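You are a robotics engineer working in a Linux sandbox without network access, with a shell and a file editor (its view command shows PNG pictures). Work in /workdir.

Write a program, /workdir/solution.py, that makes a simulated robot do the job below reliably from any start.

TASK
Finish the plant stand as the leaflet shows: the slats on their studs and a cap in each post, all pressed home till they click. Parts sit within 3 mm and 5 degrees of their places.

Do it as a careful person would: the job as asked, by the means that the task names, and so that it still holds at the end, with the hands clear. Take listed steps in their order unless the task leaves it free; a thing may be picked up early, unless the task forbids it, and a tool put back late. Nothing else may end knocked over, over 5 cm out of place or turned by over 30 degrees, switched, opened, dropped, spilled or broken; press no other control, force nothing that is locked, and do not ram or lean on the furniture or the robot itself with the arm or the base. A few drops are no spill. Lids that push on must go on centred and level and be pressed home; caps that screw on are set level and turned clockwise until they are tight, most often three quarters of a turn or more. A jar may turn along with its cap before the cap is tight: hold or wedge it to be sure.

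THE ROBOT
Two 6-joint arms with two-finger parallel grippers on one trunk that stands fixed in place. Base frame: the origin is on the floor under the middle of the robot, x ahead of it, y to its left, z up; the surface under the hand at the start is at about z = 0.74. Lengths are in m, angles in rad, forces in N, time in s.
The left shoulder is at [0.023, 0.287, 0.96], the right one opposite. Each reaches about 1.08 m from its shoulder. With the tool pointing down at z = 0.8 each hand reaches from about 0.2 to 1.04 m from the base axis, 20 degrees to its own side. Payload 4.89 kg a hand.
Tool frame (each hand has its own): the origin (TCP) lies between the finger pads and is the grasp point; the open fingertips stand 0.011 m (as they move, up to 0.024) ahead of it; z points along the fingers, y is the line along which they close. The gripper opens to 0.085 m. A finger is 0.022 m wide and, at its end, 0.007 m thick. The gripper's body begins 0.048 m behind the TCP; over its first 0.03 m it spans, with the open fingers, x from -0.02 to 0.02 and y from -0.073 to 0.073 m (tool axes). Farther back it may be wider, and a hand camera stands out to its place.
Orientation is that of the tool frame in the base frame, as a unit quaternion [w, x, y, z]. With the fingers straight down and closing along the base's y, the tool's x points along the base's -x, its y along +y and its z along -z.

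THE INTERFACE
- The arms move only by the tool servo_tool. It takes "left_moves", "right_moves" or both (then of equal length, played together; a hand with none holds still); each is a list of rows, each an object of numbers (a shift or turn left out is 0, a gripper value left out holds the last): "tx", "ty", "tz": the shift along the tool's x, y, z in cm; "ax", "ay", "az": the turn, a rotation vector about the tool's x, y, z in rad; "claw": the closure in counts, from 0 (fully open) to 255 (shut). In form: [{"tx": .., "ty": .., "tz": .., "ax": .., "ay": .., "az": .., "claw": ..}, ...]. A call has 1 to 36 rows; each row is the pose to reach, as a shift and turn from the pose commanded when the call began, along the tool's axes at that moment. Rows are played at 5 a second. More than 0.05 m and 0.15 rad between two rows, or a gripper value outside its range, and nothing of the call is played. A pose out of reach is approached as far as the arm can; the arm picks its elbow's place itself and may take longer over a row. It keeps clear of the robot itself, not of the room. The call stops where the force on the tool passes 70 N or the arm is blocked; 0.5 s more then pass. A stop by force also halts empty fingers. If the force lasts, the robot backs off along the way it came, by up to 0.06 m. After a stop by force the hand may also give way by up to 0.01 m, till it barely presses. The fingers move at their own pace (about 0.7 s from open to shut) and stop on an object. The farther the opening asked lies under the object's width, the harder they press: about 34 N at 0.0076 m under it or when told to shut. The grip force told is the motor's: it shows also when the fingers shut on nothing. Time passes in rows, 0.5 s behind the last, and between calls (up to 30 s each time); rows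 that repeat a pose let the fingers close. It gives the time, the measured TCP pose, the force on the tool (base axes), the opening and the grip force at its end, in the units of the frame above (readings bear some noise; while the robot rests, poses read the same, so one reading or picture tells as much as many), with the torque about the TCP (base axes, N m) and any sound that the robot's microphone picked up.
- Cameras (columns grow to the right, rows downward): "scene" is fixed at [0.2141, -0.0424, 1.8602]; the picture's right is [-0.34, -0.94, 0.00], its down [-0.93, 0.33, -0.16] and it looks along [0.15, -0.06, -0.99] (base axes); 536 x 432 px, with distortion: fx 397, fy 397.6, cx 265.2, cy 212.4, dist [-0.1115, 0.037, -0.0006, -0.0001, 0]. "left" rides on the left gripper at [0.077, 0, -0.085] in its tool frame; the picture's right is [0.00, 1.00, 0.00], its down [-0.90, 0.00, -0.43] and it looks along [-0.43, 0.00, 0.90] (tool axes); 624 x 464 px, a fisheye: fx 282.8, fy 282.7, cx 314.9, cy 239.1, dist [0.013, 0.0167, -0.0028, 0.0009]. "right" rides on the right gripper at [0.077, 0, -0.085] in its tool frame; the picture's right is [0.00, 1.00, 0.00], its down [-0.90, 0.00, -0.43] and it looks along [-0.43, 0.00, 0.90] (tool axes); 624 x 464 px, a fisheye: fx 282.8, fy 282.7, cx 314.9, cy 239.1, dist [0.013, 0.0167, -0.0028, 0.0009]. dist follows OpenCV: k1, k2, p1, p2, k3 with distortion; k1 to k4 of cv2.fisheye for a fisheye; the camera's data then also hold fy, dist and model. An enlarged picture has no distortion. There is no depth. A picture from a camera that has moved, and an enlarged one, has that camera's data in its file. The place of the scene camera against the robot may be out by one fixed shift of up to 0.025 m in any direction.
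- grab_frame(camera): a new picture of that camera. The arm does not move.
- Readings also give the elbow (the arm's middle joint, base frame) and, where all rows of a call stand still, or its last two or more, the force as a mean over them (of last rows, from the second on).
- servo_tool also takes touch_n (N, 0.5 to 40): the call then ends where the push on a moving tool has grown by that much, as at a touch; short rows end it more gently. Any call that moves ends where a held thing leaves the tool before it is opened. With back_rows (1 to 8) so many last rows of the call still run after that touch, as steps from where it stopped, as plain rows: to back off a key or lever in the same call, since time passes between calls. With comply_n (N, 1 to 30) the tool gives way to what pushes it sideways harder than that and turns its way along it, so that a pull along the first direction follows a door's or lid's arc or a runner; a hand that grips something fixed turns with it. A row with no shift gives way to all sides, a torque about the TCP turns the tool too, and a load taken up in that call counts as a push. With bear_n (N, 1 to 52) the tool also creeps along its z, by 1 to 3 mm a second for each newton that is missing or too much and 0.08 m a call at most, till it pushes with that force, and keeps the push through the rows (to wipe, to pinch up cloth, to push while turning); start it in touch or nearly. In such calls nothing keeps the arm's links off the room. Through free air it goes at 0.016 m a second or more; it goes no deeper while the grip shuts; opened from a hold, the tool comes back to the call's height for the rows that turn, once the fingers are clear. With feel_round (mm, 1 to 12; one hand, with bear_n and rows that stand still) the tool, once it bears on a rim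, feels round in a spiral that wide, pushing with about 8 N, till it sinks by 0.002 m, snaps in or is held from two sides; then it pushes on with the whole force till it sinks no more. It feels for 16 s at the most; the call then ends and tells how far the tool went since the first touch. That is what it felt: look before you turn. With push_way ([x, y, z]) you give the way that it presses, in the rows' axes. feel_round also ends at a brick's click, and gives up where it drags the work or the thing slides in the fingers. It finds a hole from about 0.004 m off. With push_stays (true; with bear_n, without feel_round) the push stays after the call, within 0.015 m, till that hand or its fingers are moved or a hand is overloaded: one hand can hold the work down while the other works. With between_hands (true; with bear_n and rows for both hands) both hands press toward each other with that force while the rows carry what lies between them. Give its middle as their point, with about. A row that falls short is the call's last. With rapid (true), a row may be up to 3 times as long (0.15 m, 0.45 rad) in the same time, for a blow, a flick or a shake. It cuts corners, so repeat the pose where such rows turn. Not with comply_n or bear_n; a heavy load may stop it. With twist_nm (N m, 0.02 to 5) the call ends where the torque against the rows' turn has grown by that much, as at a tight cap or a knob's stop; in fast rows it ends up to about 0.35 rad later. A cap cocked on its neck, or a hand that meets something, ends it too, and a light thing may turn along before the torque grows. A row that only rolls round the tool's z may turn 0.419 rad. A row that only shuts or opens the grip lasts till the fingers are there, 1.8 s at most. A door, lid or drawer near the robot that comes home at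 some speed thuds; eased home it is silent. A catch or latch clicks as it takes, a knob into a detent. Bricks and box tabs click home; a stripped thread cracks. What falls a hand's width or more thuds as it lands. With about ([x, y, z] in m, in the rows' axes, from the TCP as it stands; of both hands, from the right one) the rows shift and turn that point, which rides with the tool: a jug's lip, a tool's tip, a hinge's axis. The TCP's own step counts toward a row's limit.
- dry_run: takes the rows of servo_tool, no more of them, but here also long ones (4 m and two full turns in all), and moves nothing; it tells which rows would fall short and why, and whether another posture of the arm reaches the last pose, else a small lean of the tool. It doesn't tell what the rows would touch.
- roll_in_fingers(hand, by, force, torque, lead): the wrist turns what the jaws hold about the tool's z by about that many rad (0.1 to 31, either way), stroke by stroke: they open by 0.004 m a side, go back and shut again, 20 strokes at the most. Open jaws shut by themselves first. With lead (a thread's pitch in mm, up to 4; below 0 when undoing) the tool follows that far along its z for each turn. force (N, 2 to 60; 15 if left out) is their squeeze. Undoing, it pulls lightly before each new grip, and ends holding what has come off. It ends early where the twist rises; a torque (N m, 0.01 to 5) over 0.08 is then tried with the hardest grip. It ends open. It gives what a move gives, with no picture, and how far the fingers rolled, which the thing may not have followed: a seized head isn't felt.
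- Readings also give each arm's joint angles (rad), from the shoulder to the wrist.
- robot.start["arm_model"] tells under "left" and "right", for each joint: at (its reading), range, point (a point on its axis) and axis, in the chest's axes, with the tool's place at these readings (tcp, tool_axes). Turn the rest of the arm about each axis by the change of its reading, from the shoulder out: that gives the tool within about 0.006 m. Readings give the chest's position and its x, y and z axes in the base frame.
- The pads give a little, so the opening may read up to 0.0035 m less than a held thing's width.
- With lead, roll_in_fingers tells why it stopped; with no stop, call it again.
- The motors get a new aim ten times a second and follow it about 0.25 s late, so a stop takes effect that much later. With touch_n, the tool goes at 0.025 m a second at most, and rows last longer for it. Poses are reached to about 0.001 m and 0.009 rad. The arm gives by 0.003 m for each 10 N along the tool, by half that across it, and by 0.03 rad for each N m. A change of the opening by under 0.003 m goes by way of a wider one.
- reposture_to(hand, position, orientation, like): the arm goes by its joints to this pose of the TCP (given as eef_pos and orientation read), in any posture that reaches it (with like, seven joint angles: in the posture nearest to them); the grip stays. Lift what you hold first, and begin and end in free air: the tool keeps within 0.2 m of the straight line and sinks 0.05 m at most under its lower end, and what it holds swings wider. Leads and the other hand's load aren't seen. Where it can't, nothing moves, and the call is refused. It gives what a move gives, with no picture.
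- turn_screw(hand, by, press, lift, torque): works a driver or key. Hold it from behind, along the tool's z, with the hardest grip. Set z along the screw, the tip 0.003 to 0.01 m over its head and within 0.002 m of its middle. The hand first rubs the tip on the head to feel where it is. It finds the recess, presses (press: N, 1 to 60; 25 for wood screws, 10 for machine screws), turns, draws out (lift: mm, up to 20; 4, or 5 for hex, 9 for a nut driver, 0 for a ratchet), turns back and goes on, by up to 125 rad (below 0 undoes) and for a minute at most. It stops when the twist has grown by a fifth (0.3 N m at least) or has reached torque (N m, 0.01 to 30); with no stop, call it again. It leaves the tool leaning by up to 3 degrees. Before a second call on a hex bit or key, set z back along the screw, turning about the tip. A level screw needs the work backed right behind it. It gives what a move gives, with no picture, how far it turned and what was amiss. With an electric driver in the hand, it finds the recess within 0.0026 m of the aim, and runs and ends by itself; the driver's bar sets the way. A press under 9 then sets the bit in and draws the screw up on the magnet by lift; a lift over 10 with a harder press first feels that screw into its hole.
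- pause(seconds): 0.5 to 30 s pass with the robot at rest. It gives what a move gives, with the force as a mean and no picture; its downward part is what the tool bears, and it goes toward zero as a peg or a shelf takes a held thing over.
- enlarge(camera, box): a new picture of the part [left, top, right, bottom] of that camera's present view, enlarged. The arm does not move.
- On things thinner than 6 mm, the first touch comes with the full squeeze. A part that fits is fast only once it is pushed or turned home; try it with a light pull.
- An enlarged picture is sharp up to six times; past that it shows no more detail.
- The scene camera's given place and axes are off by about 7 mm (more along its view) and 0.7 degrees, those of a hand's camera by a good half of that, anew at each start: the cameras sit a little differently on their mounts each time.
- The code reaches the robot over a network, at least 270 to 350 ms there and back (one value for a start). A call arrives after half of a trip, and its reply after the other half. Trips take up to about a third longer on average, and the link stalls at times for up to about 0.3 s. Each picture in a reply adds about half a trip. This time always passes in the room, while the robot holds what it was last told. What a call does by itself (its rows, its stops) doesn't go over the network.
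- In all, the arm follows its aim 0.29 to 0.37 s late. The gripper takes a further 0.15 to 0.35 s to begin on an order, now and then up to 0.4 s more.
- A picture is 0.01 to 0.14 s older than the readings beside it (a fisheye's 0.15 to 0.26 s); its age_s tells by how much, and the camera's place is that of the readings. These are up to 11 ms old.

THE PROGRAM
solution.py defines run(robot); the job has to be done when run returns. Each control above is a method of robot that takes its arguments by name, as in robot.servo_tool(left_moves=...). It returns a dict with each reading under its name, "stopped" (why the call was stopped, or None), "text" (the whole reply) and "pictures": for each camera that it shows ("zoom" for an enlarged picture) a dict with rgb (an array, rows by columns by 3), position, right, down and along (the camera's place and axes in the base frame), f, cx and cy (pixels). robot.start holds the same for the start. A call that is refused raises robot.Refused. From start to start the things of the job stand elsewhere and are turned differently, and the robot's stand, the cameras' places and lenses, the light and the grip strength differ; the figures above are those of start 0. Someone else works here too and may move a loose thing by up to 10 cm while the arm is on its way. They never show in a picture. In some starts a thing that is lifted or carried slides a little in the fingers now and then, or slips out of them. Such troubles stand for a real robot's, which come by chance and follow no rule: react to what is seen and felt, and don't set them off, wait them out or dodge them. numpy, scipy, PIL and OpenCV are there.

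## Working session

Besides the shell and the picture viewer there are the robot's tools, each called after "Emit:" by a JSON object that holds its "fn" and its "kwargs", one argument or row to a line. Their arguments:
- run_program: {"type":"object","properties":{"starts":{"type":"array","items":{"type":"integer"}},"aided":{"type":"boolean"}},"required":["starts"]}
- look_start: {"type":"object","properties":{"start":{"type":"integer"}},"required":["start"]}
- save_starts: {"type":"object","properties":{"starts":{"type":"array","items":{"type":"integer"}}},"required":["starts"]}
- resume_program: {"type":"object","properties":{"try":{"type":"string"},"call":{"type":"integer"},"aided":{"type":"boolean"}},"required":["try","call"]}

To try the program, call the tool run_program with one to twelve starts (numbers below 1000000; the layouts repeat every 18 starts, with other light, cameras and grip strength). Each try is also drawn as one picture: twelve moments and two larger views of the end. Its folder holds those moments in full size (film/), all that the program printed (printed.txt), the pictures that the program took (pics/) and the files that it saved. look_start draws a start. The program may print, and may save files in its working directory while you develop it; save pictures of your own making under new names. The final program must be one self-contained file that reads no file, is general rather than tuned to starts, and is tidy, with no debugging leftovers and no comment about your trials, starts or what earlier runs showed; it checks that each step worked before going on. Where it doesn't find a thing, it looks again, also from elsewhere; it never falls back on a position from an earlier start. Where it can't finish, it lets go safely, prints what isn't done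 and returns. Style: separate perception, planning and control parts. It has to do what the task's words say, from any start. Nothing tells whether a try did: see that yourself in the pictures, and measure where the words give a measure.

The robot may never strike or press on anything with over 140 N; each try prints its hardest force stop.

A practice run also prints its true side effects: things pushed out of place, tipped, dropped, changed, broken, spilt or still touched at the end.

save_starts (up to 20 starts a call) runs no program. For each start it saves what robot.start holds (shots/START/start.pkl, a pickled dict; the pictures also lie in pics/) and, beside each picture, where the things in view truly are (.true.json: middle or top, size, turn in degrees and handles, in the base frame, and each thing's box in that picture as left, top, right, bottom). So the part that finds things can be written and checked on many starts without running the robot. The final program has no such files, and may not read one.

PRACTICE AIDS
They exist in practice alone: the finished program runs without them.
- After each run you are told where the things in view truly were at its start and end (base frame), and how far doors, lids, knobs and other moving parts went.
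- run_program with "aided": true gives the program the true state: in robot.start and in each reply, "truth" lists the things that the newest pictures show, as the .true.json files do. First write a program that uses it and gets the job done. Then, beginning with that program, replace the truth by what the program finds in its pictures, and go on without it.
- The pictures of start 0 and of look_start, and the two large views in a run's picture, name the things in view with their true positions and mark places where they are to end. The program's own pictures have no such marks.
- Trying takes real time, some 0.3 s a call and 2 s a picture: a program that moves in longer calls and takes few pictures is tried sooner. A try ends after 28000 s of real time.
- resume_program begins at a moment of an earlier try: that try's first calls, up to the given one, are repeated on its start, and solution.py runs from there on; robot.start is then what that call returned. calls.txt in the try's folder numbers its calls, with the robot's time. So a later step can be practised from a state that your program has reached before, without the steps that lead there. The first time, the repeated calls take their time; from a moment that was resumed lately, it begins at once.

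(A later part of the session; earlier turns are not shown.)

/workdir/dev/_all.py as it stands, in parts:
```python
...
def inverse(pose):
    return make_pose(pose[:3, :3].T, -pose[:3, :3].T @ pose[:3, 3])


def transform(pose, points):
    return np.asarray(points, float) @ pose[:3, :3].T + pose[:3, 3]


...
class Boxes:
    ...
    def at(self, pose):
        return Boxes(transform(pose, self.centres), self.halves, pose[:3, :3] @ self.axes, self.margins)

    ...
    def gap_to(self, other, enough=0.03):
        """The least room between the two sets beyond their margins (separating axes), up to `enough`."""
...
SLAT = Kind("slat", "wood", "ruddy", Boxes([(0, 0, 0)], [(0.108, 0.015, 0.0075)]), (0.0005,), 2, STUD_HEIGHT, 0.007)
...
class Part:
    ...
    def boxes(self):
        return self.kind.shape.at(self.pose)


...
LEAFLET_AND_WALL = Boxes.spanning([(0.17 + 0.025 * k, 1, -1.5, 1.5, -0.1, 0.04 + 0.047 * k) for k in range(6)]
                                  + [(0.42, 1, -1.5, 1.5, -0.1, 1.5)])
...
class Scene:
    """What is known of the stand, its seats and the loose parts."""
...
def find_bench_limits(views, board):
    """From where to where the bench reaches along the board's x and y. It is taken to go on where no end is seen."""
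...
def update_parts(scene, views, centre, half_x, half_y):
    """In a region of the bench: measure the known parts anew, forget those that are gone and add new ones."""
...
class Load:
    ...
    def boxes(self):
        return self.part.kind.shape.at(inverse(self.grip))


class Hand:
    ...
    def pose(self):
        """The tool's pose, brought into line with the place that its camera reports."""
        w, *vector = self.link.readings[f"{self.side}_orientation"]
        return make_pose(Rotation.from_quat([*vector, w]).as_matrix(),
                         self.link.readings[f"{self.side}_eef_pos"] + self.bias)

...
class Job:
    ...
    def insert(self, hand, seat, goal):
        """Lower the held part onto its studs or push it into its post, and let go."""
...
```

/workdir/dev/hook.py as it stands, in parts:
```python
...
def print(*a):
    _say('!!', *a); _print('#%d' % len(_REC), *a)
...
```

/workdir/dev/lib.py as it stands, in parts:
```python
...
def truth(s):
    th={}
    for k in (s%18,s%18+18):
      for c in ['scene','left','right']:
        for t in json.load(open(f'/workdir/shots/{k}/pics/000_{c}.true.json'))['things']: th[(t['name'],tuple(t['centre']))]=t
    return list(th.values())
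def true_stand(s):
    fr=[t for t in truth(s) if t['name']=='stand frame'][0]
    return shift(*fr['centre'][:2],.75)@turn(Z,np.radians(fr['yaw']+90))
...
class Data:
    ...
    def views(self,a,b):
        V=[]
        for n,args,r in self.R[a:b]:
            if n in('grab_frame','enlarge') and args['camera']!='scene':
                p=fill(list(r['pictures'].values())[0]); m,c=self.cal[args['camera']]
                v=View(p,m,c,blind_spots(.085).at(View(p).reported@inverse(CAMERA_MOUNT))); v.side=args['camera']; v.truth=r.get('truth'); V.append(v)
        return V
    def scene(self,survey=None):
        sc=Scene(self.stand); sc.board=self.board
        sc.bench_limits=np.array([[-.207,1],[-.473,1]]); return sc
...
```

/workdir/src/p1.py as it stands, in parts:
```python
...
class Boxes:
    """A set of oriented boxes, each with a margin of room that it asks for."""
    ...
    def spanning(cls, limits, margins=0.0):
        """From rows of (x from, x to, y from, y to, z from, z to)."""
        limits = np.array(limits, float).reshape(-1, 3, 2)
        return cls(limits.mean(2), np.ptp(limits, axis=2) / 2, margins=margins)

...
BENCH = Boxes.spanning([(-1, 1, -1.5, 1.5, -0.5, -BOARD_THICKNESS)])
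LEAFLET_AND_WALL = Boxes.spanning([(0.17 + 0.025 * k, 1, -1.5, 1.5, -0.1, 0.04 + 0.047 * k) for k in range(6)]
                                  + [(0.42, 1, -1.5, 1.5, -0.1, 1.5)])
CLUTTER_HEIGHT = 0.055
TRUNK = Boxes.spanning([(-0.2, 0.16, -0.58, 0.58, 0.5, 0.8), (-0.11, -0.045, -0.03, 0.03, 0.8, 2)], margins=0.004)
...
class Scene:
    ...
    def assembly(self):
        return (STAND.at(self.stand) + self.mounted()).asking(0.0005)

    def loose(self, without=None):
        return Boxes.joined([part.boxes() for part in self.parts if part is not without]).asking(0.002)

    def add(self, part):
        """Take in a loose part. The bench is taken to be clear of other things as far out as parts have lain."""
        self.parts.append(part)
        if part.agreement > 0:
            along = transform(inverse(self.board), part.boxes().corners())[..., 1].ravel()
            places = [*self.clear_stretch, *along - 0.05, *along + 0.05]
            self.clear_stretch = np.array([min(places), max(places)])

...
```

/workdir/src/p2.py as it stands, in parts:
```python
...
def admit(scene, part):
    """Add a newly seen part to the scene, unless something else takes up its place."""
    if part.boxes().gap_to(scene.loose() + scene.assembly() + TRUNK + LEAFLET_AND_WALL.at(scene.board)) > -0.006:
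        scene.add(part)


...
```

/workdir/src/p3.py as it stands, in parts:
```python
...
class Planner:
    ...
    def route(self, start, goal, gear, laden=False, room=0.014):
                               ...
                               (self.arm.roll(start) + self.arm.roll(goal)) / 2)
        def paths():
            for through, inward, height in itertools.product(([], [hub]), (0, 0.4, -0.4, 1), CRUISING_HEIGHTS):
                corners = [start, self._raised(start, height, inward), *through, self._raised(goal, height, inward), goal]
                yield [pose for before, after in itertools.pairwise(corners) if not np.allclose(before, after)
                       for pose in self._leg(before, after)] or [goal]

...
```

```bash
cd /workdir; cat src/p4.py; cat dev/hook.py; cat dev/b6.py
```

```text
# =====================================================================================================
# Control
# =====================================================================================================

LONGEST_ROW, WIDEST_ROW = 0.047, 0.14
TOUCH = 5.0


class Setback(Exception):
    """A step has not worked."""


class Link:
    """The calls to the robot, with its latest readings and all that it has heard."""

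    def __init__(self, robot):
        self.robot, self.readings, self.sounds = robot, dict(robot.start), []

    def call(self, name, **arguments):
        try:
            reply = getattr(self.robot, name)(**arguments)
        except self.robot.Refused as refusal:
            raise Setback(f"the robot refused a call ({refusal})") from refusal
        self.readings.update(reply)
        self.sounds += [line for line in reply["text"].splitlines() if line.startswith("heard")]
        return reply

    def count(self, word):
        return sum(sound.count(word) for sound in self.sounds)


@dataclass
class Load:
    part: Part
    grip: np.ndarray     # the tool's pose in the part's axes
    width: float

    def boxes(self):
        return self.part.kind.shape.at(inverse(self.grip))


class Hand:
    """One arm with its gripper and camera."""

    def __init__(self, link, side):
        self.link, self.side = link, side
        start = link.robot.start
        self.arm = Arm(start["arm_model"][side], make_pose(np.array(start["chest axes"]).T, start["chest position"]))
        self.cast, self.mount_error, self.bias = colour_cast(start["pictures"][side]), np.zeros(6), np.zeros(3)
        self.load = None
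        self.first_view = self._view(start["pictures"][side])

    @property
    def pose(self):
        """The tool's pose, brought into line with the place that its camera reports."""
        w, *vector = self.link.readings[f"{self.side}_orientation"]
        return make_pose(Rotation.from_quat([*vector, w]).as_matrix(),
                         self.link.readings[f"{self.side}_eef_pos"] + self.bias)

    @property
    def opening(self):
        return self.link.readings[f"{self.side}_width"]

    def holds(self):
        return self.load is not None and -0.005 < self.opening - self.load.width < 0.003

    def gear(self, opening=None):
        """The boxes that ride on the tool, also while the fingers go to a new opening."""
        shape = hand_shape(self.opening, self.opening if opening is None else opening)
        return shape + self.load.boxes() if self.load else shape

    # ----- Moves

    def _play(self, poses, opening=None, **options):
        """Play one row for each pose; gives the reason if the call was stopped."""
        now, rows = self.pose, []
        for pose in poses:
            values = difference(now, pose) * (100, 100, 100, 1, 1, 1)
            rows.append(dict(zip(("tx", "ty", "tz", "ax", "ay", "az"), values.tolist())))
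            if opening is not None:
                rows[-1]["claw"] = round(255 * (1 - opening / FULL_OPENING))
        stopped = self.link.call("servo_tool", **{f"{self.side}_moves": rows}, **options)["stopped"]
        if self.load and not self.holds():
            raise Setback(f"the {self.load.part.kind.name} has left the fingers")
        return stopped

    def follow(self, path, opening=None):
        """Go through the poses, one a row, in calls that each start from the measured pose."""
        while path:
            stretch, path = path[:18], path[18:]
            rows = [row for before, after in itertools.pairwise([self.pose, *stretch, stretch[-1]])
                    for row in straight(before, after, LONGEST_ROW, WIDEST_ROW)]
            stopped = self._play(rows, opening)
            if stopped:
                raise Setback(f"the {self.side} arm was {stopped}")
            if distance(self.pose, stretch[-1]) > 0.03 or turn_between(self.pose, stretch[-1]) > 0.1:
                raise Setback(f"the {self.side} arm fell short of its way")

    def move(self, goal, step=0.015, opening=None):
        self.follow(straight(self.pose, goal, step, 0.08), opening)

    def settle(self, goal, tolerance):
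        """Correct the tool's pose until it reads the goal."""
        for _ in range(4):
            if distance(self.pose, goal) < tolerance and turn_between(self.pose, goal) < 10 * tolerance:
                return
            self.move(goal)
        if distance(self.pose, goal) > 0.003:
            raise Setback(f"the {self.side} arm does not get to its pose")

    def feel(self, goal, force=TOUCH, step=0.003):
        """Go slowly toward the goal until the tool pushes with this force; gives the way that is left."""
        way = goal[:3, 3] - self.pose[:3, 3]
        step = max(step, np.linalg.norm(way) / 34)
        self._play(straight(self.pose, goal, step, 0.02) + [goal], touch_n=force)
        return float((goal[:3, 3] - self.pose[:3, 3]) @ unit(way))

    def set_opening(self, opening):
        for _ in range(2):
            self._play([self.pose] * 2, opening)
            if opening == 0 or abs(self.opening - opening) < 0.002:
                return

    def let_go(self, spare):
        width, self.load = self.opening, None
        self.set_opening(min(FULL_OPENING, width + spare))

    # ----- Pictures

    def _view(self, picture):
        blind = blind_spots(self.opening) + (self.load.boxes().grown(0.0015) if self.load else Boxes())
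        return View(picture, self.mount_error, self.cast, blind.at(self.pose))

    def picture(self, around=None):
        """A new view: the whole picture, or an enlargement that takes in these points."""
        if around is None:
            picture = self.link.call("grab_frame", camera=self.side)["pictures"][self.side]
        else:
            lens, size = self.first_view, np.array(self.first_view.rgb.shape[1::-1])
            pixels = lens.project(transform(lens.pose @ inverse(self.pose @ CAMERA_MOUNT), around))
            pixels = np.clip(pixels[pixels[:, 0] > -999], 0, size)
            half = np.clip(np.ptp(pixels, axis=0).max() / 2 + 8, 45, 200)
            middle = np.clip((pixels.min(0) + pixels.max(0)) / 2, half, size - half)
            box = [int(value) for value in (*middle - half, *middle + half)]
            picture = self.link.call("enlarge", camera=self.side, box=box)["pictures"]["zoom"]
        self.bias = self.bias + 0.5 * (View(picture).reported @ inverse(CAMERA_MOUNT) - self.pose)[:3, 3]
        return self._view(picture)


# ===== development hook (not part of the final program)
import pickle as _pickle, time as _time, traceback as _tb
np.set_printoptions(precision=1, suppress=True, linewidth=200)
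_LIMIT = 9999
_LOG = []
_REC = []
_T0 = _time.time()
def _say(*a):
    _LOG.append(' '.join(str(x) for x in a))
def _pack(r):
    r = dict(r)
    if r.get('pictures'):
        r['pictures'] = {k: {**v, 'rgb': None} for k, v in r['pictures'].items()}
    return r
_TRUTH = {'things': []}
_call = Link.call
class _Enough(Exception): pass
def _c(self, name, **a):
    if len(_REC) >= _LIMIT: raise _Enough()
    try:
        r = _call(self, name, **a)
    except Setback as e:
        _REC.append((name, a, str(e))); raise
    _REC.append((name, a, _pack(r)))
    if r.get('truth'): _TRUTH['things'] = r['truth']
    ex = [l for l in r['text'].splitlines() if not l.startswith(('clock', 'left_', 'right_', 'chest', 'truth')) and 'as much as was asked' not in l and 'joints allow' not in l]
    if name == 'servo_tool' and ex: _say('      #%d' % len(_REC), r['clock'], ex)
    return r
Link.call = _c
def _err(name, pose, off=0.0):
    c = transform(pose, (0, 0, off)); T = [t for t in _TRUTH['things'] if name in t['name']]
    if not T: return ''
    t = min(T, key=lambda t: np.linalg.norm(t['centre'] - c))
    return 'err%s yaw%.0f/%.0f tilt%.0f/%.0f' % ((c - t['centre']) * 1000, np.degrees(np.arctan2(pose[1, 0], pose[0, 0])), t['yaw'], np.degrees(angle_between(pose[:3, 2], Z)), t['tilt'])
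def _perr(kind, pose): return _err(kind.name, pose, -0.0065 if kind is CAP else 0)
def _wrap(owner, name, after):
    f = owner[name] if isinstance(owner, dict) else getattr(owner, name)
    def g(*a, **k):
        t = _time.time(); r = f(*a, **k); m = after(r, *a, **k)
        if m is not None: _say('#%d %s' % (len(_REC), name), m, '(%.0fs)' % (_time.time() - t) if _time.time() - t > 3 and isinstance(owner, dict) else '')
        return r
    if isinstance(owner, dict): owner[name] = g
    else: setattr(owner, name, g)
_G = globals()
_wrap(_G, 'find_stand', lambda r, *a: '%.2f %s' % (r[1], r[0][:2, 3] * 1000))
_wrap(_G, 'calibrate', lambda r, s, st: 'n%d mount%s typ%.2f z%.1f %s' % (len(s), r[1] * 1000, r[2], r[0][2, 3] * 1000, _err('frame', r[0], .0735)))
_wrap(_G, 'find_board', lambda r, v, st: difference(st, r)[[0, 1, 5]] * 1000)
def _fit(kind, r): return 'ag%.2f/%.2f n%d %s z%.1f tilt%.0f %s' % (r.agreement, r.ring_agreement, r.edges, r.pose[:2, 3] * 1000, r.pose[2, 3] * 1000, np.degrees(angle_between(r.pose[:3, 2], Z)), _perr(kind, r.pose) if r.edges else '')
_wrap(_G, 'measure_part', lambda r, sc, part, V: '   %s %s %s' % (part.kind.name, part.pose[:3, 3] * 1000, _fit(part.kind, r)))
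_wrap(_G, 'admit', lambda r, sc, part: '%s %s ag%.2f %s %s' % (part.kind.name, part.pose[:3, 3] * 1000, part.agreement, part in sc.parts, _perr(part.kind, part.pose)))
_ff = find_fallen
_SNAPS = []
def find_fallen(scene, kind, views, centre):
    _SNAPS.append((len(_REC), kind.name, centre, scene.stand, scene.board, scene.bench_limits, [s.filled for s in scene.seats], [(p.kind.name, p.pose) for p in scene.parts], [v.pose for v in views], [v.cast for v in views]))
    n = len(scene.parts); t = _time.time(); _ff(scene, kind, views, centre)
    _say('#%d find_fallen %s %s +%d (%.0fs)' % (len(_REC), kind.name, centre * 1000, len(scene.parts) - n, _time.time() - t))
_wrap(_G, 'update_parts', lambda r, sc, *a: '%d slats %d caps' % (sum(p.kind is SLAT for p in sc.parts), sum(p.kind is CAP for p in sc.parts)))
_wrap(_G, 'measure_held', lambda r, kind, exp, tool, view, w: 'ag%.2f/%.2f n%d d%s %s' % (r.agreement, r.ring_agreement, r.edges, np.r_[(r.pose - exp)[:3, 3] @ tool[:3, :3], rotation_vector(r.pose[:3, :3] @ exp[:3, :3].T) @ tool[:3, :3]] * 1000, _perr(kind, r.pose)))
_rs = relocate_stand
def relocate_stand(scene, views, trusted=0.012):
    b = scene.stand; n = _rs(scene, views, trusted)
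    _say('#%d relocate %s moved%s %s' % (len(_REC), n, difference(b, scene.stand)[[0, 1, 5]] * 1000, _err('frame', scene.stand, .0735))); return n
_wrap(_G, 'has_dropped_in', lambda r, sc, seat, V: '%s %s' % (seat.name, r))
_wrap(_G, 'plan_transfer', lambda r, P, part, seat, stops=2: None if stops < 2 else '=== %s ' % seat.name + ('None' if r is None else '%s %s lean%.0f/%.0f open%.0f cost%.2f' % (r.side, 'seat' if r.seat else 'stage%s' % (r.goal[:2, 3] * 1000), np.degrees(lean(part.pose @ r.grasp.tool)), np.degrees(lean(r.goal @ r.grasp.tool)), r.opening * 1000, r.cost)))
_wrap(Hand, 'feel', lambda r, h, goal, force=TOUCH, **k: '  F%g left%.1f off%s f%s' % (force, r * 1000, (h.pose - goal)[:3, 3] * 1000, np.array(h.link.readings[h.side + '_contact_force'])))
_wrap(Hand, 'settle', lambda r, h, goal, tol: '  off%s bias%s' % (difference(goal, h.pose) * 1000, h.bias * 1000) if tol < .0008 else None)
_wrap(Hand, 'set_opening', lambda r, h, w: '  %.1f -> %.1f f%s' % (w * 1000, h.opening * 1000, np.array(h.link.readings[h.side + '_contact_force'])) if w or h.opening > .002 else None)
_print = print
def print(*a):
    _say('!!', *a); _print('#%d' % len(_REC), *a)
_run = run
def run(robot):
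    try:
        _run(robot)
    except _Enough:
        _print('cut at the call limit')
    except Exception:
        _say(_tb.format_exc()); _print(_tb.format_exc()[-1500:])
    finally:
        if type(robot).__name__ != 'Replay':
            with open('log.txt', 'w') as f: f.write('\n'.join(_LOG) + '\n')
            with open('snaps.pkl', 'wb') as f: _pickle.dump(_SNAPS, f)
            with open('rec.pkl', 'wb') as f: _pickle.dump((_pack(robot.start), _REC, _LOG), f)
        _print('calls', len(_REC))
from lib import *
# survey benchmark
for s in [int(a) for a in sys.argv[1:]] or STARTS:
    D=Data(s); V=D.views(0,D.marks[0][1]); sc=Scene(D.stand); sc.board=D.board; t=time.time()
    sc.bench_limits=find_bench_limits(V,sc.board)
    update_parts(sc,V,sc.board[:3,3],.3,.6)
    got=[perr(p.kind,p.pose,D.parts) for p in sc.parts]
    bad=[(p.kind.name,p.pose[:3,3].round(3),g[1].round(1),round(g[2]),round(g[3])) for p,g in zip(sc.parts,got) if np.abs(g[1]).max()>2 or abs(g[2])>35 or p.agreement==0]
    miss=[(p.kind.name,p.pose[:3,3].round(3),round(p.pose[2,2],1)) for p in D.parts if all(g[0] is not p or np.abs(g[1]).max()>15 for g in got)]
    print(s,sc.bench_limits.ravel().round(3),len(sc.parts),'rms%.1f'%np.sqrt(np.median([g[1]@g[1] for g in got])),'%.0fs'%(time.time()-t))
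    for b in bad: print('    bad',*b)
    for b in miss: print('    miss',*b)
```

```bash
cd /workdir; cat dev/lib.py | head -40; time python3 dev/b6.py 2>&1 | tail -60
```

```text
import sys,glob,pickle,json,time,os
src=''.join(open(f).read() for f in sorted(glob.glob('/workdir/src/p?.py')))
open('/workdir/dev/_all.py','w').write(src)
sys.path.insert(0,'/workdir/dev')
from _all import *
np.set_printoptions(precision=4,suppress=True,linewidth=170)
def truth(s):
    th={}
    for k in (s%18,s%18+18):
      for c in ['scene','left','right']:
        for t in json.load(open(f'/workdir/shots/{k}/pics/000_{c}.true.json'))['things']: th[(t['name'],tuple(t['centre']))]=t
    return list(th.values())
def true_stand(s):
    fr=[t for t in truth(s) if t['name']=='stand frame'][0]
    return shift(*fr['centre'][:2],.75)@turn(Z,np.radians(fr['yaw']+90))
def q2R(q): return Rotation.from_quat([*q[1:],q[0]]).as_matrix()
def draw_boxes(im,view,boxes,col=(0,0,255),k=1):
    for c in boxes.corners():
        for i in range(8):
            for b in (1,2,4):
                if not i&b:
                    u=view.project(c[i]+np.linspace(0,1,8)[:,None]*(c[i|b]-c[i]))
                    if (u>-999).all(): cv2.polylines(im,[np.round(((u+.5)*k-.5)*8).astype(np.int32)],False,col,1,cv2.LINE_AA,3)
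def true_part(t):
    if 'slat' in t['name']:
        return Part(SLAT,shift(*t['centre'])@turn(Z,np.radians(t['yaw']+90)))
    return Part(CAP,shift(*t['centre'])@turn(Z,np.radians(t['yaw']))@turn(Y,np.radians(t['tilt']))@shift(z=.0065))
from PIL import Image
def load_pic(f):
    p=json.load(open(f[:-4]+'.json')); p['rgb']=np.array(Image.open(f).convert('RGB')); return p
def run_pics(run):
    return sorted(glob.glob(f'/workdir/runs/{run}/pics/*.png'),key=lambda f:int(os.path.basename(f).split('_')[0]))
def mkview(f,mount=np.zeros(6),cast=(0,0),opening=.085):
    p=load_pic(f); tool=View(p).reported@inverse(CAMERA_MOUNT)
    return View(p,mount,cast,blind_spots(opening).at(tool))
def show_maps(v,names):
    return np.hstack([v.rgb]+[np.dstack([(v.map(n)*255).astype(np.uint8)]*3) for n in names])
def load_rec(run):
    """start, list of (name,args,reply) with pictures filled in"""
    start,R,L=pickle.load(open(f'/workdir/runs/{run}/rec.pkl','rb')); F=run_pics(run)
2 [-0.208  1.    -0.47   1.   ] 11 rms1.0 16s
    miss slat [0.59  0.3   0.757] 1.0
5 [-0.206  1.    -0.47   1.   ] 12 rms0.6 17s
9 [-0.208  1.    -0.472  1.   ] 11 rms0.6 14s
    miss slat [0.578 0.299 0.757] 1.0
11 [-0.206  1.    -0.47   0.544] 11 rms1.3 15s
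    bad cap [ 0.275 -0.233  0.757] [ 0.5  0.9 -1.5] -77 0
    miss slat [ 0.478 -0.449  0.754] 1.0
17 [-0.206  1.    -0.47   0.544] 12 rms0.7 15s
    bad slat [ 0.49  -0.334  0.757] [0.2 0.9 0. ] 180 180
21 [-0.206  1.    -0.472  1.   ] 11 rms0.6 15s
    miss slat [0.69  0.52  0.754] 1.0
24 [-0.206  1.    -0.47   0.542] 12 rms1.2 13s
26 [-0.206  1.    -0.468  1.   ] 10 rms0.9 13s
    miss slat [0.582 0.422 0.747] 1.0
    miss slat [ 0.581 -0.254  0.757] 1.0
33 [-0.206  1.    -0.472  0.546] 12 rms0.7 16s
real	2m17.614s
user	2m16.018s
sys	0m0.780s
```

```bash
cd /workdir; sed -n 40,80p dev/lib.py; cat > dev/b9.py <<'E'
from lib import *
import _all
for s in [int(a) for a in sys.argv[1:]]:
    D=Data(s); V=D.views(0,D.marks[0][1]); sc=Scene(D.stand); sc.board=D.board
    sc.bench_limits=find_bench_limits(V,sc.board)
    mp=_all.measure_part; ad=_all.admit
    def m2(scene,part,views):
        r=mp(scene,part,views)
        if part.kind is SLAT: print('  measure',part.pose[:3,3].round(3),'->',r.pose[:3,3].round(3),'ag%.2f ring%.2f n%d'%(r.agreement,r.ring_agreement,r.edges),'local',transform(inverse(sc.board),r.pose[:3,3]).round(3))
        return r
    def a2(scene,part):
        ad(scene,part)
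        if part.kind is SLAT: print('     admit',part in scene.parts, part.boxes().gap_to(LEAFLET_AND_WALL.at(scene.board)))
    _all.measure_part=m2; _all.admit=a2
    _all.update_parts(sc,V,sc.board[:3,3],.3,.6)
    _all.measure_part=mp; _all.admit=ad
    print(s,[p.pose[:3,3].round(3) for p in D.parts if p.kind is SLAT])
E
python3 dev/b9.py 2 26 11
```

```text
    start,R,L=pickle.load(open(f'/workdir/runs/{run}/rec.pkl','rb')); F=run_pics(run)
    for c,p in start['pictures'].items(): p['file']=[f for f in F[:3] if c in os.path.basename(f)][0]
    it=iter(F[3:])
    for n,a,r in R:
        if isinstance(r,dict) and r.get('pictures'):
            for p in r['pictures'].values(): p['file']=next(it)
    return start,R
def fill(p): return {**p,'rgb':np.array(Image.open(p['file']).convert('RGB'))}
class Data:
    def __init__(self,s,no='011'):
        self.s=s; run=f'{no}_start{s}'; self.start,self.R=load_rec(run)
        self.key,self.marks,self.stand,self.board,self.cal=pickle.load(open(f'/workdir/runs/{run}/cal.pkl','rb'))
        self.parts=[true_part(t) for t in truth(s) if 'slat' in t['name'] or 'cap' in t['name']]
    def views(self,a,b):
        V=[]
        for n,args,r in self.R[a:b]:
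            if n in('grab_frame','enlarge') and args['camera']!='scene':
                p=fill(list(r['pictures'].values())[0]); m,c=self.cal[args['camera']]
                v=View(p,m,c,blind_spots(.085).at(View(p).reported@inverse(CAMERA_MOUNT))); v.side=args['camera']; v.truth=r.get('truth'); V.append(v)
        return V
    def scene(self,survey=None):
        sc=Scene(self.stand); sc.board=self.board
        sc.bench_limits=np.array([[-.207,1],[-.473,1]]); return sc
    def looks(self):
        for (_,a,_),(k,b,i) in zip(self.marks,self.marks[1:]): yield self.parts[i],self.views(a,b)
STARTS=[2,5,9,11,17,21,24,26,33]
def crop(v,pt,half,k,f=None):
    u=v.project(pt); h=int(half/np.linalg.norm(v.origin-pt)*v.focal[0]); x0,y0=int(u[0])-h,int(u[1])-h
    s=k/(2*h); M=np.array([[s,0,-x0*s],[0,s,-y0*s]])
    im=cv2.warpAffine(v.rgb if f is None else f,M,(k,k),flags=cv2.INTER_CUBIC)
    return im,(lambda P:v.project(P)@M[:,:2].T+M[:,2])

def perr(kind,pose,parts):
    """error against the nearest true part: centre (mm), yaw or axis (deg)"""
    off=(0,0,-.0065 if kind is CAP else 0); P=[p for p in parts if p.kind is kind]
    t=min(P,key=lambda p:np.linalg.norm(transform(p.pose,off)-transform(pose,off)))
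    d=(transform(pose,off)-transform(t.pose,off))*1000
    tilt=np.degrees(angle_between(pose[:3,2],Z)-angle_between(t.pose[:3,2],Z))
    yaw=min(np.degrees(turn_between(pose,a)) for a in kind.alike(t.pose)) if t.pose[2,2]>.99 else 0
    return t,d,tilt,yaw
  measure [ 0.542 -0.256  0.757] -> [ 0.54  -0.255  0.757] ag0.87 ring0.99 n495 local [ 0.034 -0.245  0.007]
     admit True 0.02789638783210091
  measure [0.54  0.234 0.757] -> [0.539 0.235 0.758] ag0.74 ring0.88 n428 local [0.033 0.246 0.008]
     admit True 0.02894938671158731
  measure [ 0.542 -0.32   0.757] -> [ 0.54  -0.321  0.756] ag0.86 ring0.90 n534 local [ 0.034 -0.31   0.007]
     admit True 0.027501145554121864
  measure [0.54  0.366 0.757] -> [0.539 0.365 0.757] ag0.69 ring0.51 n702 local [0.033 0.375 0.008]
     admit True 0.029103125378436845
  measure [ 0.542 -0.386  0.757] -> [ 0.54  -0.386  0.756] ag0.92 ring0.95 n558 local [ 0.034 -0.375  0.007]
     admit True 0.02809405052563252
  measure [0.588 0.299 0.757] -> [0.589 0.301 0.757] ag0.71 ring0.62 n658 local [0.083 0.311 0.008]
     admit False -0.021918862678817153
2 [array([0.54 , 0.235, 0.757]), array([0.59 , 0.3  , 0.757]), array([0.54 , 0.365, 0.757]), array([ 0.54 , -0.255,  0.757]), array([ 0.54 , -0.32 ,  0.757]), array([ 0.54 , -0.385,  0.757])]
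  measure [0.581 0.417 0.757] -> [0.582 0.422 0.748] ag0.60 ring0.36 n641 local [ 0.077  0.431 -0.001]
     admit False -0.015408343468106711
  measure [ 0.573 -0.391  0.757] -> [ 0.573 -0.387  0.757] ag0.87 ring0.79 n632 local [ 0.066 -0.378  0.007]
     admit True -0.005061644072570037
  measure [0.539 0.233 0.757] -> [0.54  0.235 0.757] ag0.83 ring0.91 n435 local [0.034 0.244 0.007]
     admit True 0.02757182294829874
  measure [ 0.582 -0.251  0.757] -> [ 0.581 -0.254  0.757] ag0.94 ring0.98 n394 local [ 0.075 -0.245  0.007]
     admit False -0.014128919202396784
  measure [ 0.542 -0.315  0.757] -> [ 0.54  -0.319  0.757] ag0.85 ring0.74 n488 local [ 0.034 -0.31   0.007]
     admit True 0.02805406329596849
  measure [0.537 0.295 0.757] -> [0.54  0.3   0.758] ag0.86 ring0.85 n604 local [0.035 0.309 0.008]
     admit True 0.02744977941275939
26 [array([0.54 , 0.235, 0.757]), array([0.54 , 0.3  , 0.757]), array([0.582, 0.422, 0.747]), array([ 0.581, -0.254,  0.757]), array([ 0.54 , -0.32 ,  0.757]), array([ 0.572, -0.388,  0.757])]
  measure [ 0.48  -0.446  0.757] -> [ 0.478 -0.45   0.753] ag0.75 ring0.79 n432 local [ 0.099 -0.421  0.004]
     admit False -0.03715362526924554
  measure [ 0.557 -0.28   0.757] -> [ 0.556 -0.28   0.756] ag0.87 ring0.99 n435 local [ 0.034 -0.245  0.007]
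     admit True 0.02799468684511708
  measure [0.899 0.063 0.757] -> [0.902 0.066 0.757] ag0.58 ring0.68 n532 local [0.034 0.245 0.007]
     admit True 0.0280857368330093
  measure [ 0.51  -0.326  0.757] -> [ 0.51  -0.326  0.758] ag0.72 ring0.57 n631 local [ 0.033 -0.31   0.008]
     admit True 0.02859300122582198
  measure [0.944 0.108 0.757] -> [0.948 0.112 0.757] ag0.75 ring0.72 n557 local [0.034 0.31  0.007]
     admit True 0.028382531800709376
  measure [0.994 0.157 0.757] -> [0.994 0.158 0.757] ag0.72 ring0.61 n514 local [0.034 0.375 0.007]
     admit True 0.028367792661153857
11 [array([0.902, 0.067, 0.757]), array([0.948, 0.113, 0.757]), array([0.994, 0.159, 0.757]), array([ 0.555, -0.279,  0.757]), array([ 0.509, -0.325,  0.757]), array([ 0.478, -0.449,  0.754])]
```

```bash
cd /workdir; python3 - <<'E'
import sys; sys.path.insert(0,'dev')
from lib import *
for s in range(18):
    st=true_stand(s); T=truth(s)
    out=[]
    seen=set()
    for t in T:
        if 'slat' in t['name'] or 'cap' in t['name'] or 'frame' in t['name'] or t['name'] in seen: continue
        seen.add(t['name'])
        out.append('%s %s yaw%.0f size%s'%(t['name'],(transform(inverse(st),t['centre'])*1000).round(),(t['yaw']-np.degrees(np.arctan2(st[1,0],st[0,0]))+180)%360-180,np.round(np.array(t['size'])*1000)))
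    print(s,(st[:2,3]*1000).round(),round(np.degrees(np.arctan2(st[1,0],st[0,0]))),' | '.join(out))
E
```

```text
0 [480. -10.] 0 stand leaflet [293. 103. 123.] yaw-79 size[420. 193. 265.] | stand parts board [-25.   0.  -5.] yaw-90 size[820. 330.  10.]
1 [830. -10.] 0 stand parts board [-25.   0.  -5.] yaw-90 size[820. 330.  10.]
2 [530. -10.] 0 stand parts board [-25.   0.  -5.] yaw-90 size[820. 330.  10.] | stand leaflet [296. -40. 123.] yaw-81 size[420. 193. 265.] | red tape gun [-16. 574.  19.] yaw10 size[307. 125.  58.]
3 [630.  90.] 0 stand parts board [-25.   0.  -5.] yaw-90 size[820. 330.  10.] | stand leaflet [303.  35. 123.] yaw-77 size[420. 193. 265.]
4 [480. -10.] 0 red tape gun [-16. 574.  19.] yaw10 size[307. 125.  58.] | stand leaflet [317.   6. 123.] yaw-99 size[420. 193. 265.] | stand parts board [-25.   0.  -5.] yaw-90 size[820. 330.  10.]
5 [480. -10.] 0 stand leaflet [294. -27. 123.] yaw-97 size[420. 193. 265.] | stand parts board [-25.   0.  -5.] yaw-90 size[820. 330.  10.]
6 [721. -99.] -45 stand leaflet [ 296. -105.  123.] yaw-96 size[420. 193. 265.] | stand parts board [-25.   1.  -5.] yaw-90 size[820. 330.  10.]
7 [430.  40.] 0 stand leaflet [292.  50. 123.] yaw-96 size[420. 193. 265.] | stand parts board [-25.   0.  -5.] yaw-90 size[820. 330.  10.] | red tape gun [-16. 574.  19.] yaw10 size[307. 125.  58.]
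8 [530. -10.] 0 red tape gun [-16. 574.  19.] yaw10 size[307. 125.  58.] | stand leaflet [297.   2. 123.] yaw-88 size[420. 193. 265.] | stand parts board [-25.   0.  -5.] yaw-90 size[820. 330.  10.]
9 [ 530. -110.] 0 stand parts board [-25.   0.  -5.] yaw-90 size[820. 330.  10.] | stand leaflet [282. -67. 123.] yaw-95 size[420. 193. 265.]
10 [530. -10.] 0 red tape gun [-16. 574.  19.] yaw10 size[307. 125.  58.] | stand parts board [-25.   0.  -5.] yaw-90 size[820. 330.  10.] | stand leaflet [291.  17. 123.] yaw-101 size[420. 193. 265.]
11 [721. -99.] -45 stand parts board [-25.   1.  -5.] yaw-90 size[820. 330.  10.] | stand leaflet [271.  45. 123.] yaw-88 size[420. 193. 265.]
12 [480.  40.] 0 stand leaflet [ 299. -115.  123.] yaw-96 size[420. 193. 265.] | stand parts board [-25.   0.  -5.] yaw-90 size[820. 330.  10.]
13 [530. -10.] 0 stand leaflet [286. -89. 123.] yaw-82 size[420. 193. 265.] | stand parts board [-25.   0.  -5.] yaw-90 size[820. 330.  10.] | red tape gun [-16. 574.  19.] yaw10 size[307. 125.  58.]
14 [530.  90.] 0 stand parts board [-25.   0.  -5.] yaw-90 size[820. 330.  10.] | stand leaflet [302. -75. 123.] yaw-83 size[420. 193. 265.] | red tape gun [-16. 574.  19.] yaw10 size[307. 125.  58.]
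15 [880.  40.] 0 
16 [430. -10.] 0 stand leaflet [303.   3. 123.] yaw-87 size[420. 193. 265.] | red tape gun [-16. 574.  19.] yaw10 size[307. 125.  58.] | stand parts board [-25.   0.  -5.] yaw-90 size[820. 330.  10.]
17 [480.  40.] 0 stand leaflet [288.  21. 123.] yaw-84 size[420. 193. 265.] | stand parts board [-25.   0.  -5.] yaw-90 size[820. 330.  10.]
```

View /workdir/start0/pics/000_scene.png

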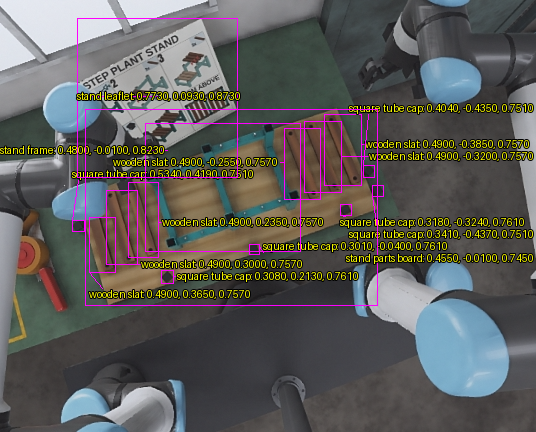

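```bash
cd /workdir; python3 - <<'E'
import re
p='src/p1.py'; s=open(p).read()
s=s.replace('''LEAFLET_AND_WALL = Boxes.spanning([(0.17 + 0.025 * k, 1, -1.5, 1.5, -0.1, 0.04 + 0.047 * k) for k in range(6)]
''','''LEAFLET_AND_WALL = Boxes.spanning([(0.175 + 0.025 * k, 1, -0.36, 0.36, -0.1, 0.04 + 0.047 * k) for k in range(6)]
''')
open(p,'w').write(s)
p='src/p2.py'; s=open(p).read()
s=s.replace('''    if part.boxes().gap_to(scene.loose() + scene.assembly() + TRUNK + LEAFLET_AND_WALL.at(scene.board)) > -0.006:
        scene.add(part)
''','''    printed = Boxes([part.pose[:3, 3]], [np.zeros(3)]).gap_to(LEAFLET_AND_WALL.at(scene.board)) < 0
    if not printed and part.boxes().gap_to(scene.loose() + scene.assembly() + TRUNK) > -0.006:
        scene.add(part)
''')
open(p,'w').write(s)
p='src/p3.py'; s=open(p).read()
s=s.replace('''/ 2)
        def paths():''','''/ 2)

        def paths():''')
open(p,'w').write(s)
E
(python3 dev/b6.py 2 9 11 21 26 > /tmp/b6a.txt 2>&1 &) ; sleep 2; python3 dev/b6.py 5 17 24 33; sleep 20; cat /tmp/b6a.txt; dev/build.sh 900
```

```text
5 [-0.206  1.    -0.47   1.   ] 12 rms0.6 17s
17 [-0.206  1.    -0.47   0.544] 12 rms0.7 18s
    bad slat [ 0.49  -0.334  0.757] [0.2 0.9 0. ] 180 180
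24 [-0.206  1.    -0.47   0.542] 12 rms1.2 16s
33 [-0.206  1.    -0.472  0.546] 12 rms0.7 18s
2 [-0.208  1.    -0.47   1.   ] 12 rms1.0 16s
9 [-0.208  1.    -0.472  1.   ] 12 rms0.6 15s
11 [-0.206  1.    -0.47   0.544] 12 rms1.3 17s
    bad cap [ 0.275 -0.233  0.757] [ 0.5  0.9 -1.5] -77 0
21 [-0.206  1.    -0.472  1.   ] 12 rms0.6 16s
26 [-0.206  1.    -0.468  1.   ] 12 rms0.9 16s
2096 solution.py
```

Emit:
{"fn": "run_program", "kwargs": {
  "starts": [16,17,1,11],
  "aided": true
}}

```text
start 16: the program ran to its end; ended at 1264 s after 462 calls; force stops 0; side effects: none; picture: runs/013_start16/film.png
truly, at the start (base frame, m): wooden slat middle [0.44, 0.235, 0.757], turned -90.0 degrees; wooden slat middle [0.44, 0.3, 0.757], turned -90.0 degrees; wooden slat middle [0.414, 0.397, 0.757], turned -90.0 degrees; wooden slat middle [0.44, -0.255, 0.757], turned -90.0 degrees; wooden slat middle [0.44, -0.32, 0.757], turned -90.0 degrees; wooden slat middle [0.44, -0.385, 0.757], turned -90.0 degrees; square tube cap middle [0.258, 0.154, 0.761], turned -98.0 degrees; square tube cap middle [0.211, 0.039, 0.752], turned 103.0 degrees; square tube cap middle [0.254, 0.36, 0.761], turned 172.0 degrees; square tube cap middle [0.219, 0.072, 0.752], turned -169.0 degrees; square tube cap middle [0.402, -0.443, 0.751], turned 40.0 degrees; square tube cap middle [0.248, -0.26, 0.761], turned -29.0 degrees; stand leaflet middle [0.733, -0.007, 0.873], turned -87.0 degrees; stand frame middle [0.43, -0.01, 0.823], turned -90.0 degrees; red tape gun middle [0.414, 0.564, 0.769], turned 10.0 degrees; stand parts board middle [0.405, -0.01, 0.745], turned -90.0 degrees
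truly, at the end (base frame, m): wooden slat middle [0.43, 0.028, 0.823], turned -90.0 degrees; wooden slat middle [0.43, 0.075, 0.823], turned -90.0 degrees; wooden slat middle [0.43, 0.122, 0.823], turned -90.0 degrees; wooden slat middle [0.43, -0.048, 0.883], turned -90.0 degrees; wooden slat middle [0.43, -0.095, 0.883], turned -90.0 degrees; wooden slat middle [0.43, -0.142, 0.883], turned -90.0 degrees; square tube cap middle [0.335, 0.16, 0.835], turned -90.0 degrees; square tube cap middle [0.335, -0.01, 0.895], turned 90.0 degrees; square tube cap middle [0.525, 0.16, 0.835], turned -180.0 degrees; square tube cap middle [0.525, -0.01, 0.895], turned 90.0 degrees; square tube cap middle [0.525, -0.18, 0.895], turned 90.0 degrees; square tube cap middle [0.335, -0.18, 0.895], turned 0.0 degrees; red tape gun middle [0.414, 0.564, 0.769], turned 10.0 degrees
truly, parts that move: fittings carton right top flap turns from 90 (shut) to 0 (open) degrees: -0 at the start, -0 to -0 on the way, -0 at the end; fittings carton right wall turns from 90 (shut) to 0 (open) degrees: 2 at the start, 2 to 2 on the way, 2 at the end; fittings carton right bottom flap turns from 90 (shut) to 0 (open) degrees: -0 at the start, -0 to -0 on the way, -0 at the end; fittings carton back top flap turns from 90 (shut) to 0 (open) degrees: 0 at the start, 0 to 0 on the way, 0 at the end; fittings carton back wall turns from 90 (shut) to 0 (open) degrees: 178 at the start, 178 to 178 on the way, 178 at the end
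#462 All slats and caps have clicked home.
calls 462

start 17: the program ran to its end; ended at 1543 s after 568 calls; force stops 0; side effects: none; picture: runs/013_start17/film.png
truly, at the start (base frame, m): wooden slat middle [0.49, 0.285, 0.757], turned -90.0 degrees; wooden slat middle [0.49, 0.35, 0.757], turned -90.0 degrees; wooden slat middle [0.49, 0.415, 0.757], turned -90.0 degrees; wooden slat middle [0.49, -0.205, 0.757], turned -90.0 degrees; wooden slat middle [0.515, -0.277, 0.757], turned 86.0 degrees; wooden slat middle [0.49, -0.335, 0.757], turned -90.0 degrees; square tube cap middle [0.317, -0.029, 0.761], turned 100.0 degrees; square tube cap middle [0.263, 0.175, 0.752], turned -99.0 degrees; square tube cap middle [0.274, 0.439, 0.752], turned 75.0 degrees; square tube cap middle [0.293, -0.272, 0.761], turned 30.0 degrees; square tube cap middle [0.541, -0.407, 0.751], turned -13.0 degrees; square tube cap middle [0.44, -0.401, 0.751], turned -121.0 degrees; stand frame middle [0.48, 0.04, 0.823], turned -90.0 degrees; stand leaflet middle [0.768, 0.061, 0.873], turned -84.0 degrees; stand parts board middle [0.455, 0.04, 0.745], turned -90.0 degrees
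truly, at the end (base frame, m): wooden slat middle [0.48, 0.078, 0.823], turned -90.0 degrees; wooden slat middle [0.48, 0.125, 0.823], turned -90.0 degrees; wooden slat middle [0.48, 0.172, 0.823], turned -90.0 degrees; wooden slat middle [0.456, -0.163, 0.757], turned -89.0 degrees; wooden slat middle [0.48, 0.002, 0.883], turned 90.0 degrees; wooden slat middle [0.48, -0.092, 0.883], turned -90.0 degrees; square tube cap middle [0.385, 0.04, 0.895], turned 90.0 degrees; square tube cap middle [0.385, 0.21, 0.835], turned 90.0 degrees; square tube cap middle [0.575, 0.21, 0.835], turned -180.0 degrees; square tube cap middle [0.385, -0.13, 0.895], turned 0.0 degrees; square tube cap middle [0.575, -0.13, 0.895], turned 0.0 degrees; square tube cap middle [0.575, 0.04, 0.895], turned -90.0 degrees
truly, parts that move: fittings carton right bottom flap turns from 90 (shut) to 0 (open) degrees: -0 at the start, -0 to -0 on the way, -0 at the end; fittings carton back wall turns from 90 (shut) to 0 (open) degrees: 178 at the start, 178 to 178 on the way, 178 at the end; fittings carton back bottom flap turns from 90 (shut) to 0 (open) degrees: 0 at the start, 0 to 0 on the way, 0 at the end; fittings carton right wall turns from 90 (shut) to 0 (open) degrees: 2 at the start, 2 to 2 on the way, 2 at the end; fittings carton back top flap turns from 90 (shut) to 0 (open) degrees: 0 at the start, 0 to 0 on the way, 0 at the end
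#142 high slat 1: the fingers met something on their way to the slat
#201 high slat 3: there is no way to take that slat
#211 high slat 3: there is no way to take that slat
#221 high slat 3: there is no way to take that slat
#231 high slat 3: there is no way to take that slat
#240 high slat 3: there is no way to take that slat
#250 high slat 3: there is no way to take that slat
#260 high slat 3: there is no way to take that slat
#270 high slat 3: there is no way to take that slat
#275 high slat 3: there is no way to take that slat
#280 high slat 3: there is no way to take that slat
#290 high slat 3: there is no way to take that slat
#300 high slat 3: there is no way to take that slat
#568 Not mounted: high slat 3
calls 568

start 1: the program ran to its end; ended at 944 s after 412 calls; force stops 0; side effects: none; picture: runs/013_start1/film.png
truly, at the start (base frame, m): wooden slat middle [0.852, 0.214, 0.757], turned 94.0 degrees; wooden slat middle [0.84, 0.3, 0.757], turned -90.0 degrees; wooden slat middle [0.73, 0.365, 0.757], turned -94.0 degrees; wooden slat middle [0.84, -0.255, 0.757], turned -90.0 degrees; wooden slat middle [0.84, -0.32, 0.757], turned -90.0 degrees; wooden slat middle [0.864, -0.448, 0.747], turned -87.0 degrees; square tube cap middle [0.644, -0.011, 0.761], turned 131.0 degrees; square tube cap middle [0.804, 0.44, 0.751], turned -47.0 degrees; square tube cap middle [0.627, 0.432, 0.751], turned 163.0 degrees; square tube cap middle [0.682, -0.089, 0.761], turned -24.0 degrees; square tube cap middle [0.613, -0.309, 0.751], turned 14.0 degrees; square tube cap middle [0.705, -0.436, 0.751], turned 31.0 degrees
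truly, at the end (base frame, m): wooden slat middle [0.83, 0.028, 0.823], turned 90.0 degrees; wooden slat middle [0.83, 0.075, 0.823], turned -90.0 degrees; wooden slat middle [0.83, 0.122, 0.823], turned -90.0 degrees; wooden slat middle [0.83, -0.048, 0.883], turned -90.0 degrees; wooden slat middle [0.83, -0.095, 0.883], turned -90.0 degrees; wooden slat middle [0.83, -0.142, 0.883], turned -90.0 degrees; square tube cap middle [0.735, -0.01, 0.895], turned 90.0 degrees; square tube cap middle [0.925, 0.16, 0.835], turned -90.0 degrees; square tube cap middle [0.735, 0.16, 0.835], turned -180.0 degrees; square tube cap middle [0.925, -0.01, 0.895], turned 0.0 degrees; square tube cap middle [0.735, -0.18, 0.895], turned 0.0 degrees; square tube cap middle [0.925, -0.18, 0.895], turned 90.0 degrees
truly, parts that move: fittings carton right bottom flap turns from 90 (shut) to 0 (open) degrees: -0 at the start, -0 to -0 on the way, -0 at the end; fittings carton right wall turns from 90 (shut) to 0 (open) degrees: 2 at the start, 2 to 2 on the way, 2 at the end; fittings carton back top flap turns from 90 (shut) to 0 (open) degrees: 0 at the start, 0 to 0 on the way, 0 at the end
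#412 All slats and caps have clicked home.
calls 412

start 11: the program ran to its end; ended at 1112 s after 433 calls; force stops 0; side effects: none; picture: runs/013_start11/film.png
truly, at the start (base frame, m): wooden slat middle [0.902, 0.067, 0.757], turned -135.0 degrees; wooden slat middle [0.948, 0.113, 0.757], turned -135.0 degrees; wooden slat middle [0.994, 0.159, 0.757], turned -135.0 degrees; wooden slat middle [0.555, -0.279, 0.757], turned -135.0 degrees; wooden slat middle [0.509, -0.325, 0.757], turned -135.0 degrees; wooden slat middle [0.478, -0.449, 0.754], turned -135.0 degrees; square tube cap middle [0.939, 0.314, 0.751], turned 106.0 degrees; square tube cap middle [1.032, 0.203, 0.751], turned -162.0 degrees; square tube cap middle [0.701, 0.108, 0.761], turned -88.0 degrees; square tube cap middle [0.275, -0.234, 0.752], turned -37.0 degrees; square tube cap middle [0.523, -0.083, 0.761], turned -173.0 degrees; square tube cap middle [0.384, -0.127, 0.752], turned 54.0 degrees; stand frame middle [0.721, -0.099, 0.823], turned -135.0 degrees; stand parts board middle [0.704, -0.081, 0.745], turned -135.0 degrees; stand leaflet middle [0.944, -0.259, 0.873], turned -133.0 degrees
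truly, at the end (base frame, m): wooden slat middle [0.749, -0.074, 0.823], turned -134.0 degrees; wooden slat middle [0.782, -0.04, 0.823], turned -134.0 degrees; wooden slat middle [0.815, -0.006, 0.823], turned -134.0 degrees; wooden slat middle [0.696, -0.128, 0.883], turned -134.0 degrees; wooden slat middle [0.663, -0.162, 0.883], turned -134.0 degrees; wooden slat middle [0.631, -0.196, 0.883], turned -134.0 degrees; square tube cap middle [0.536, -0.157, 0.895], turned 45.0 degrees; square tube cap middle [0.909, -0.045, 0.835], turned 136.0 degrees; square tube cap middle [0.773, 0.087, 0.835], turned -44.0 degrees; square tube cap middle [0.672, -0.289, 0.895], turned 135.0 degrees; square tube cap middle [0.791, -0.167, 0.895], turned -134.0 degrees; square tube cap middle [0.655, -0.035, 0.895], turned -134.0 degrees
truly, parts that move: fittings carton right bottom flap turns from 90 (shut) to 0 (open) degrees: -0 at the start, -0 to -0 on the way, -0 at the end; fittings carton right wall turns from 90 (shut) to 0 (open) degrees: 2 at the start, 2 to 2 on the way, 2 at the end; fittings carton back wall turns from 90 (shut) to 0 (open) degrees: 178 at the start, 178 to 178 on the way, 178 at the end; fittings carton back bottom flap turns from 90 (shut) to 0 (open) degrees: 0 at the start, 0 to 0 on the way, 0 at the end
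#240 cap 2: the cap was not gripped squarely or does not come free
#433 All slats and caps have clicked home.
calls 433
```

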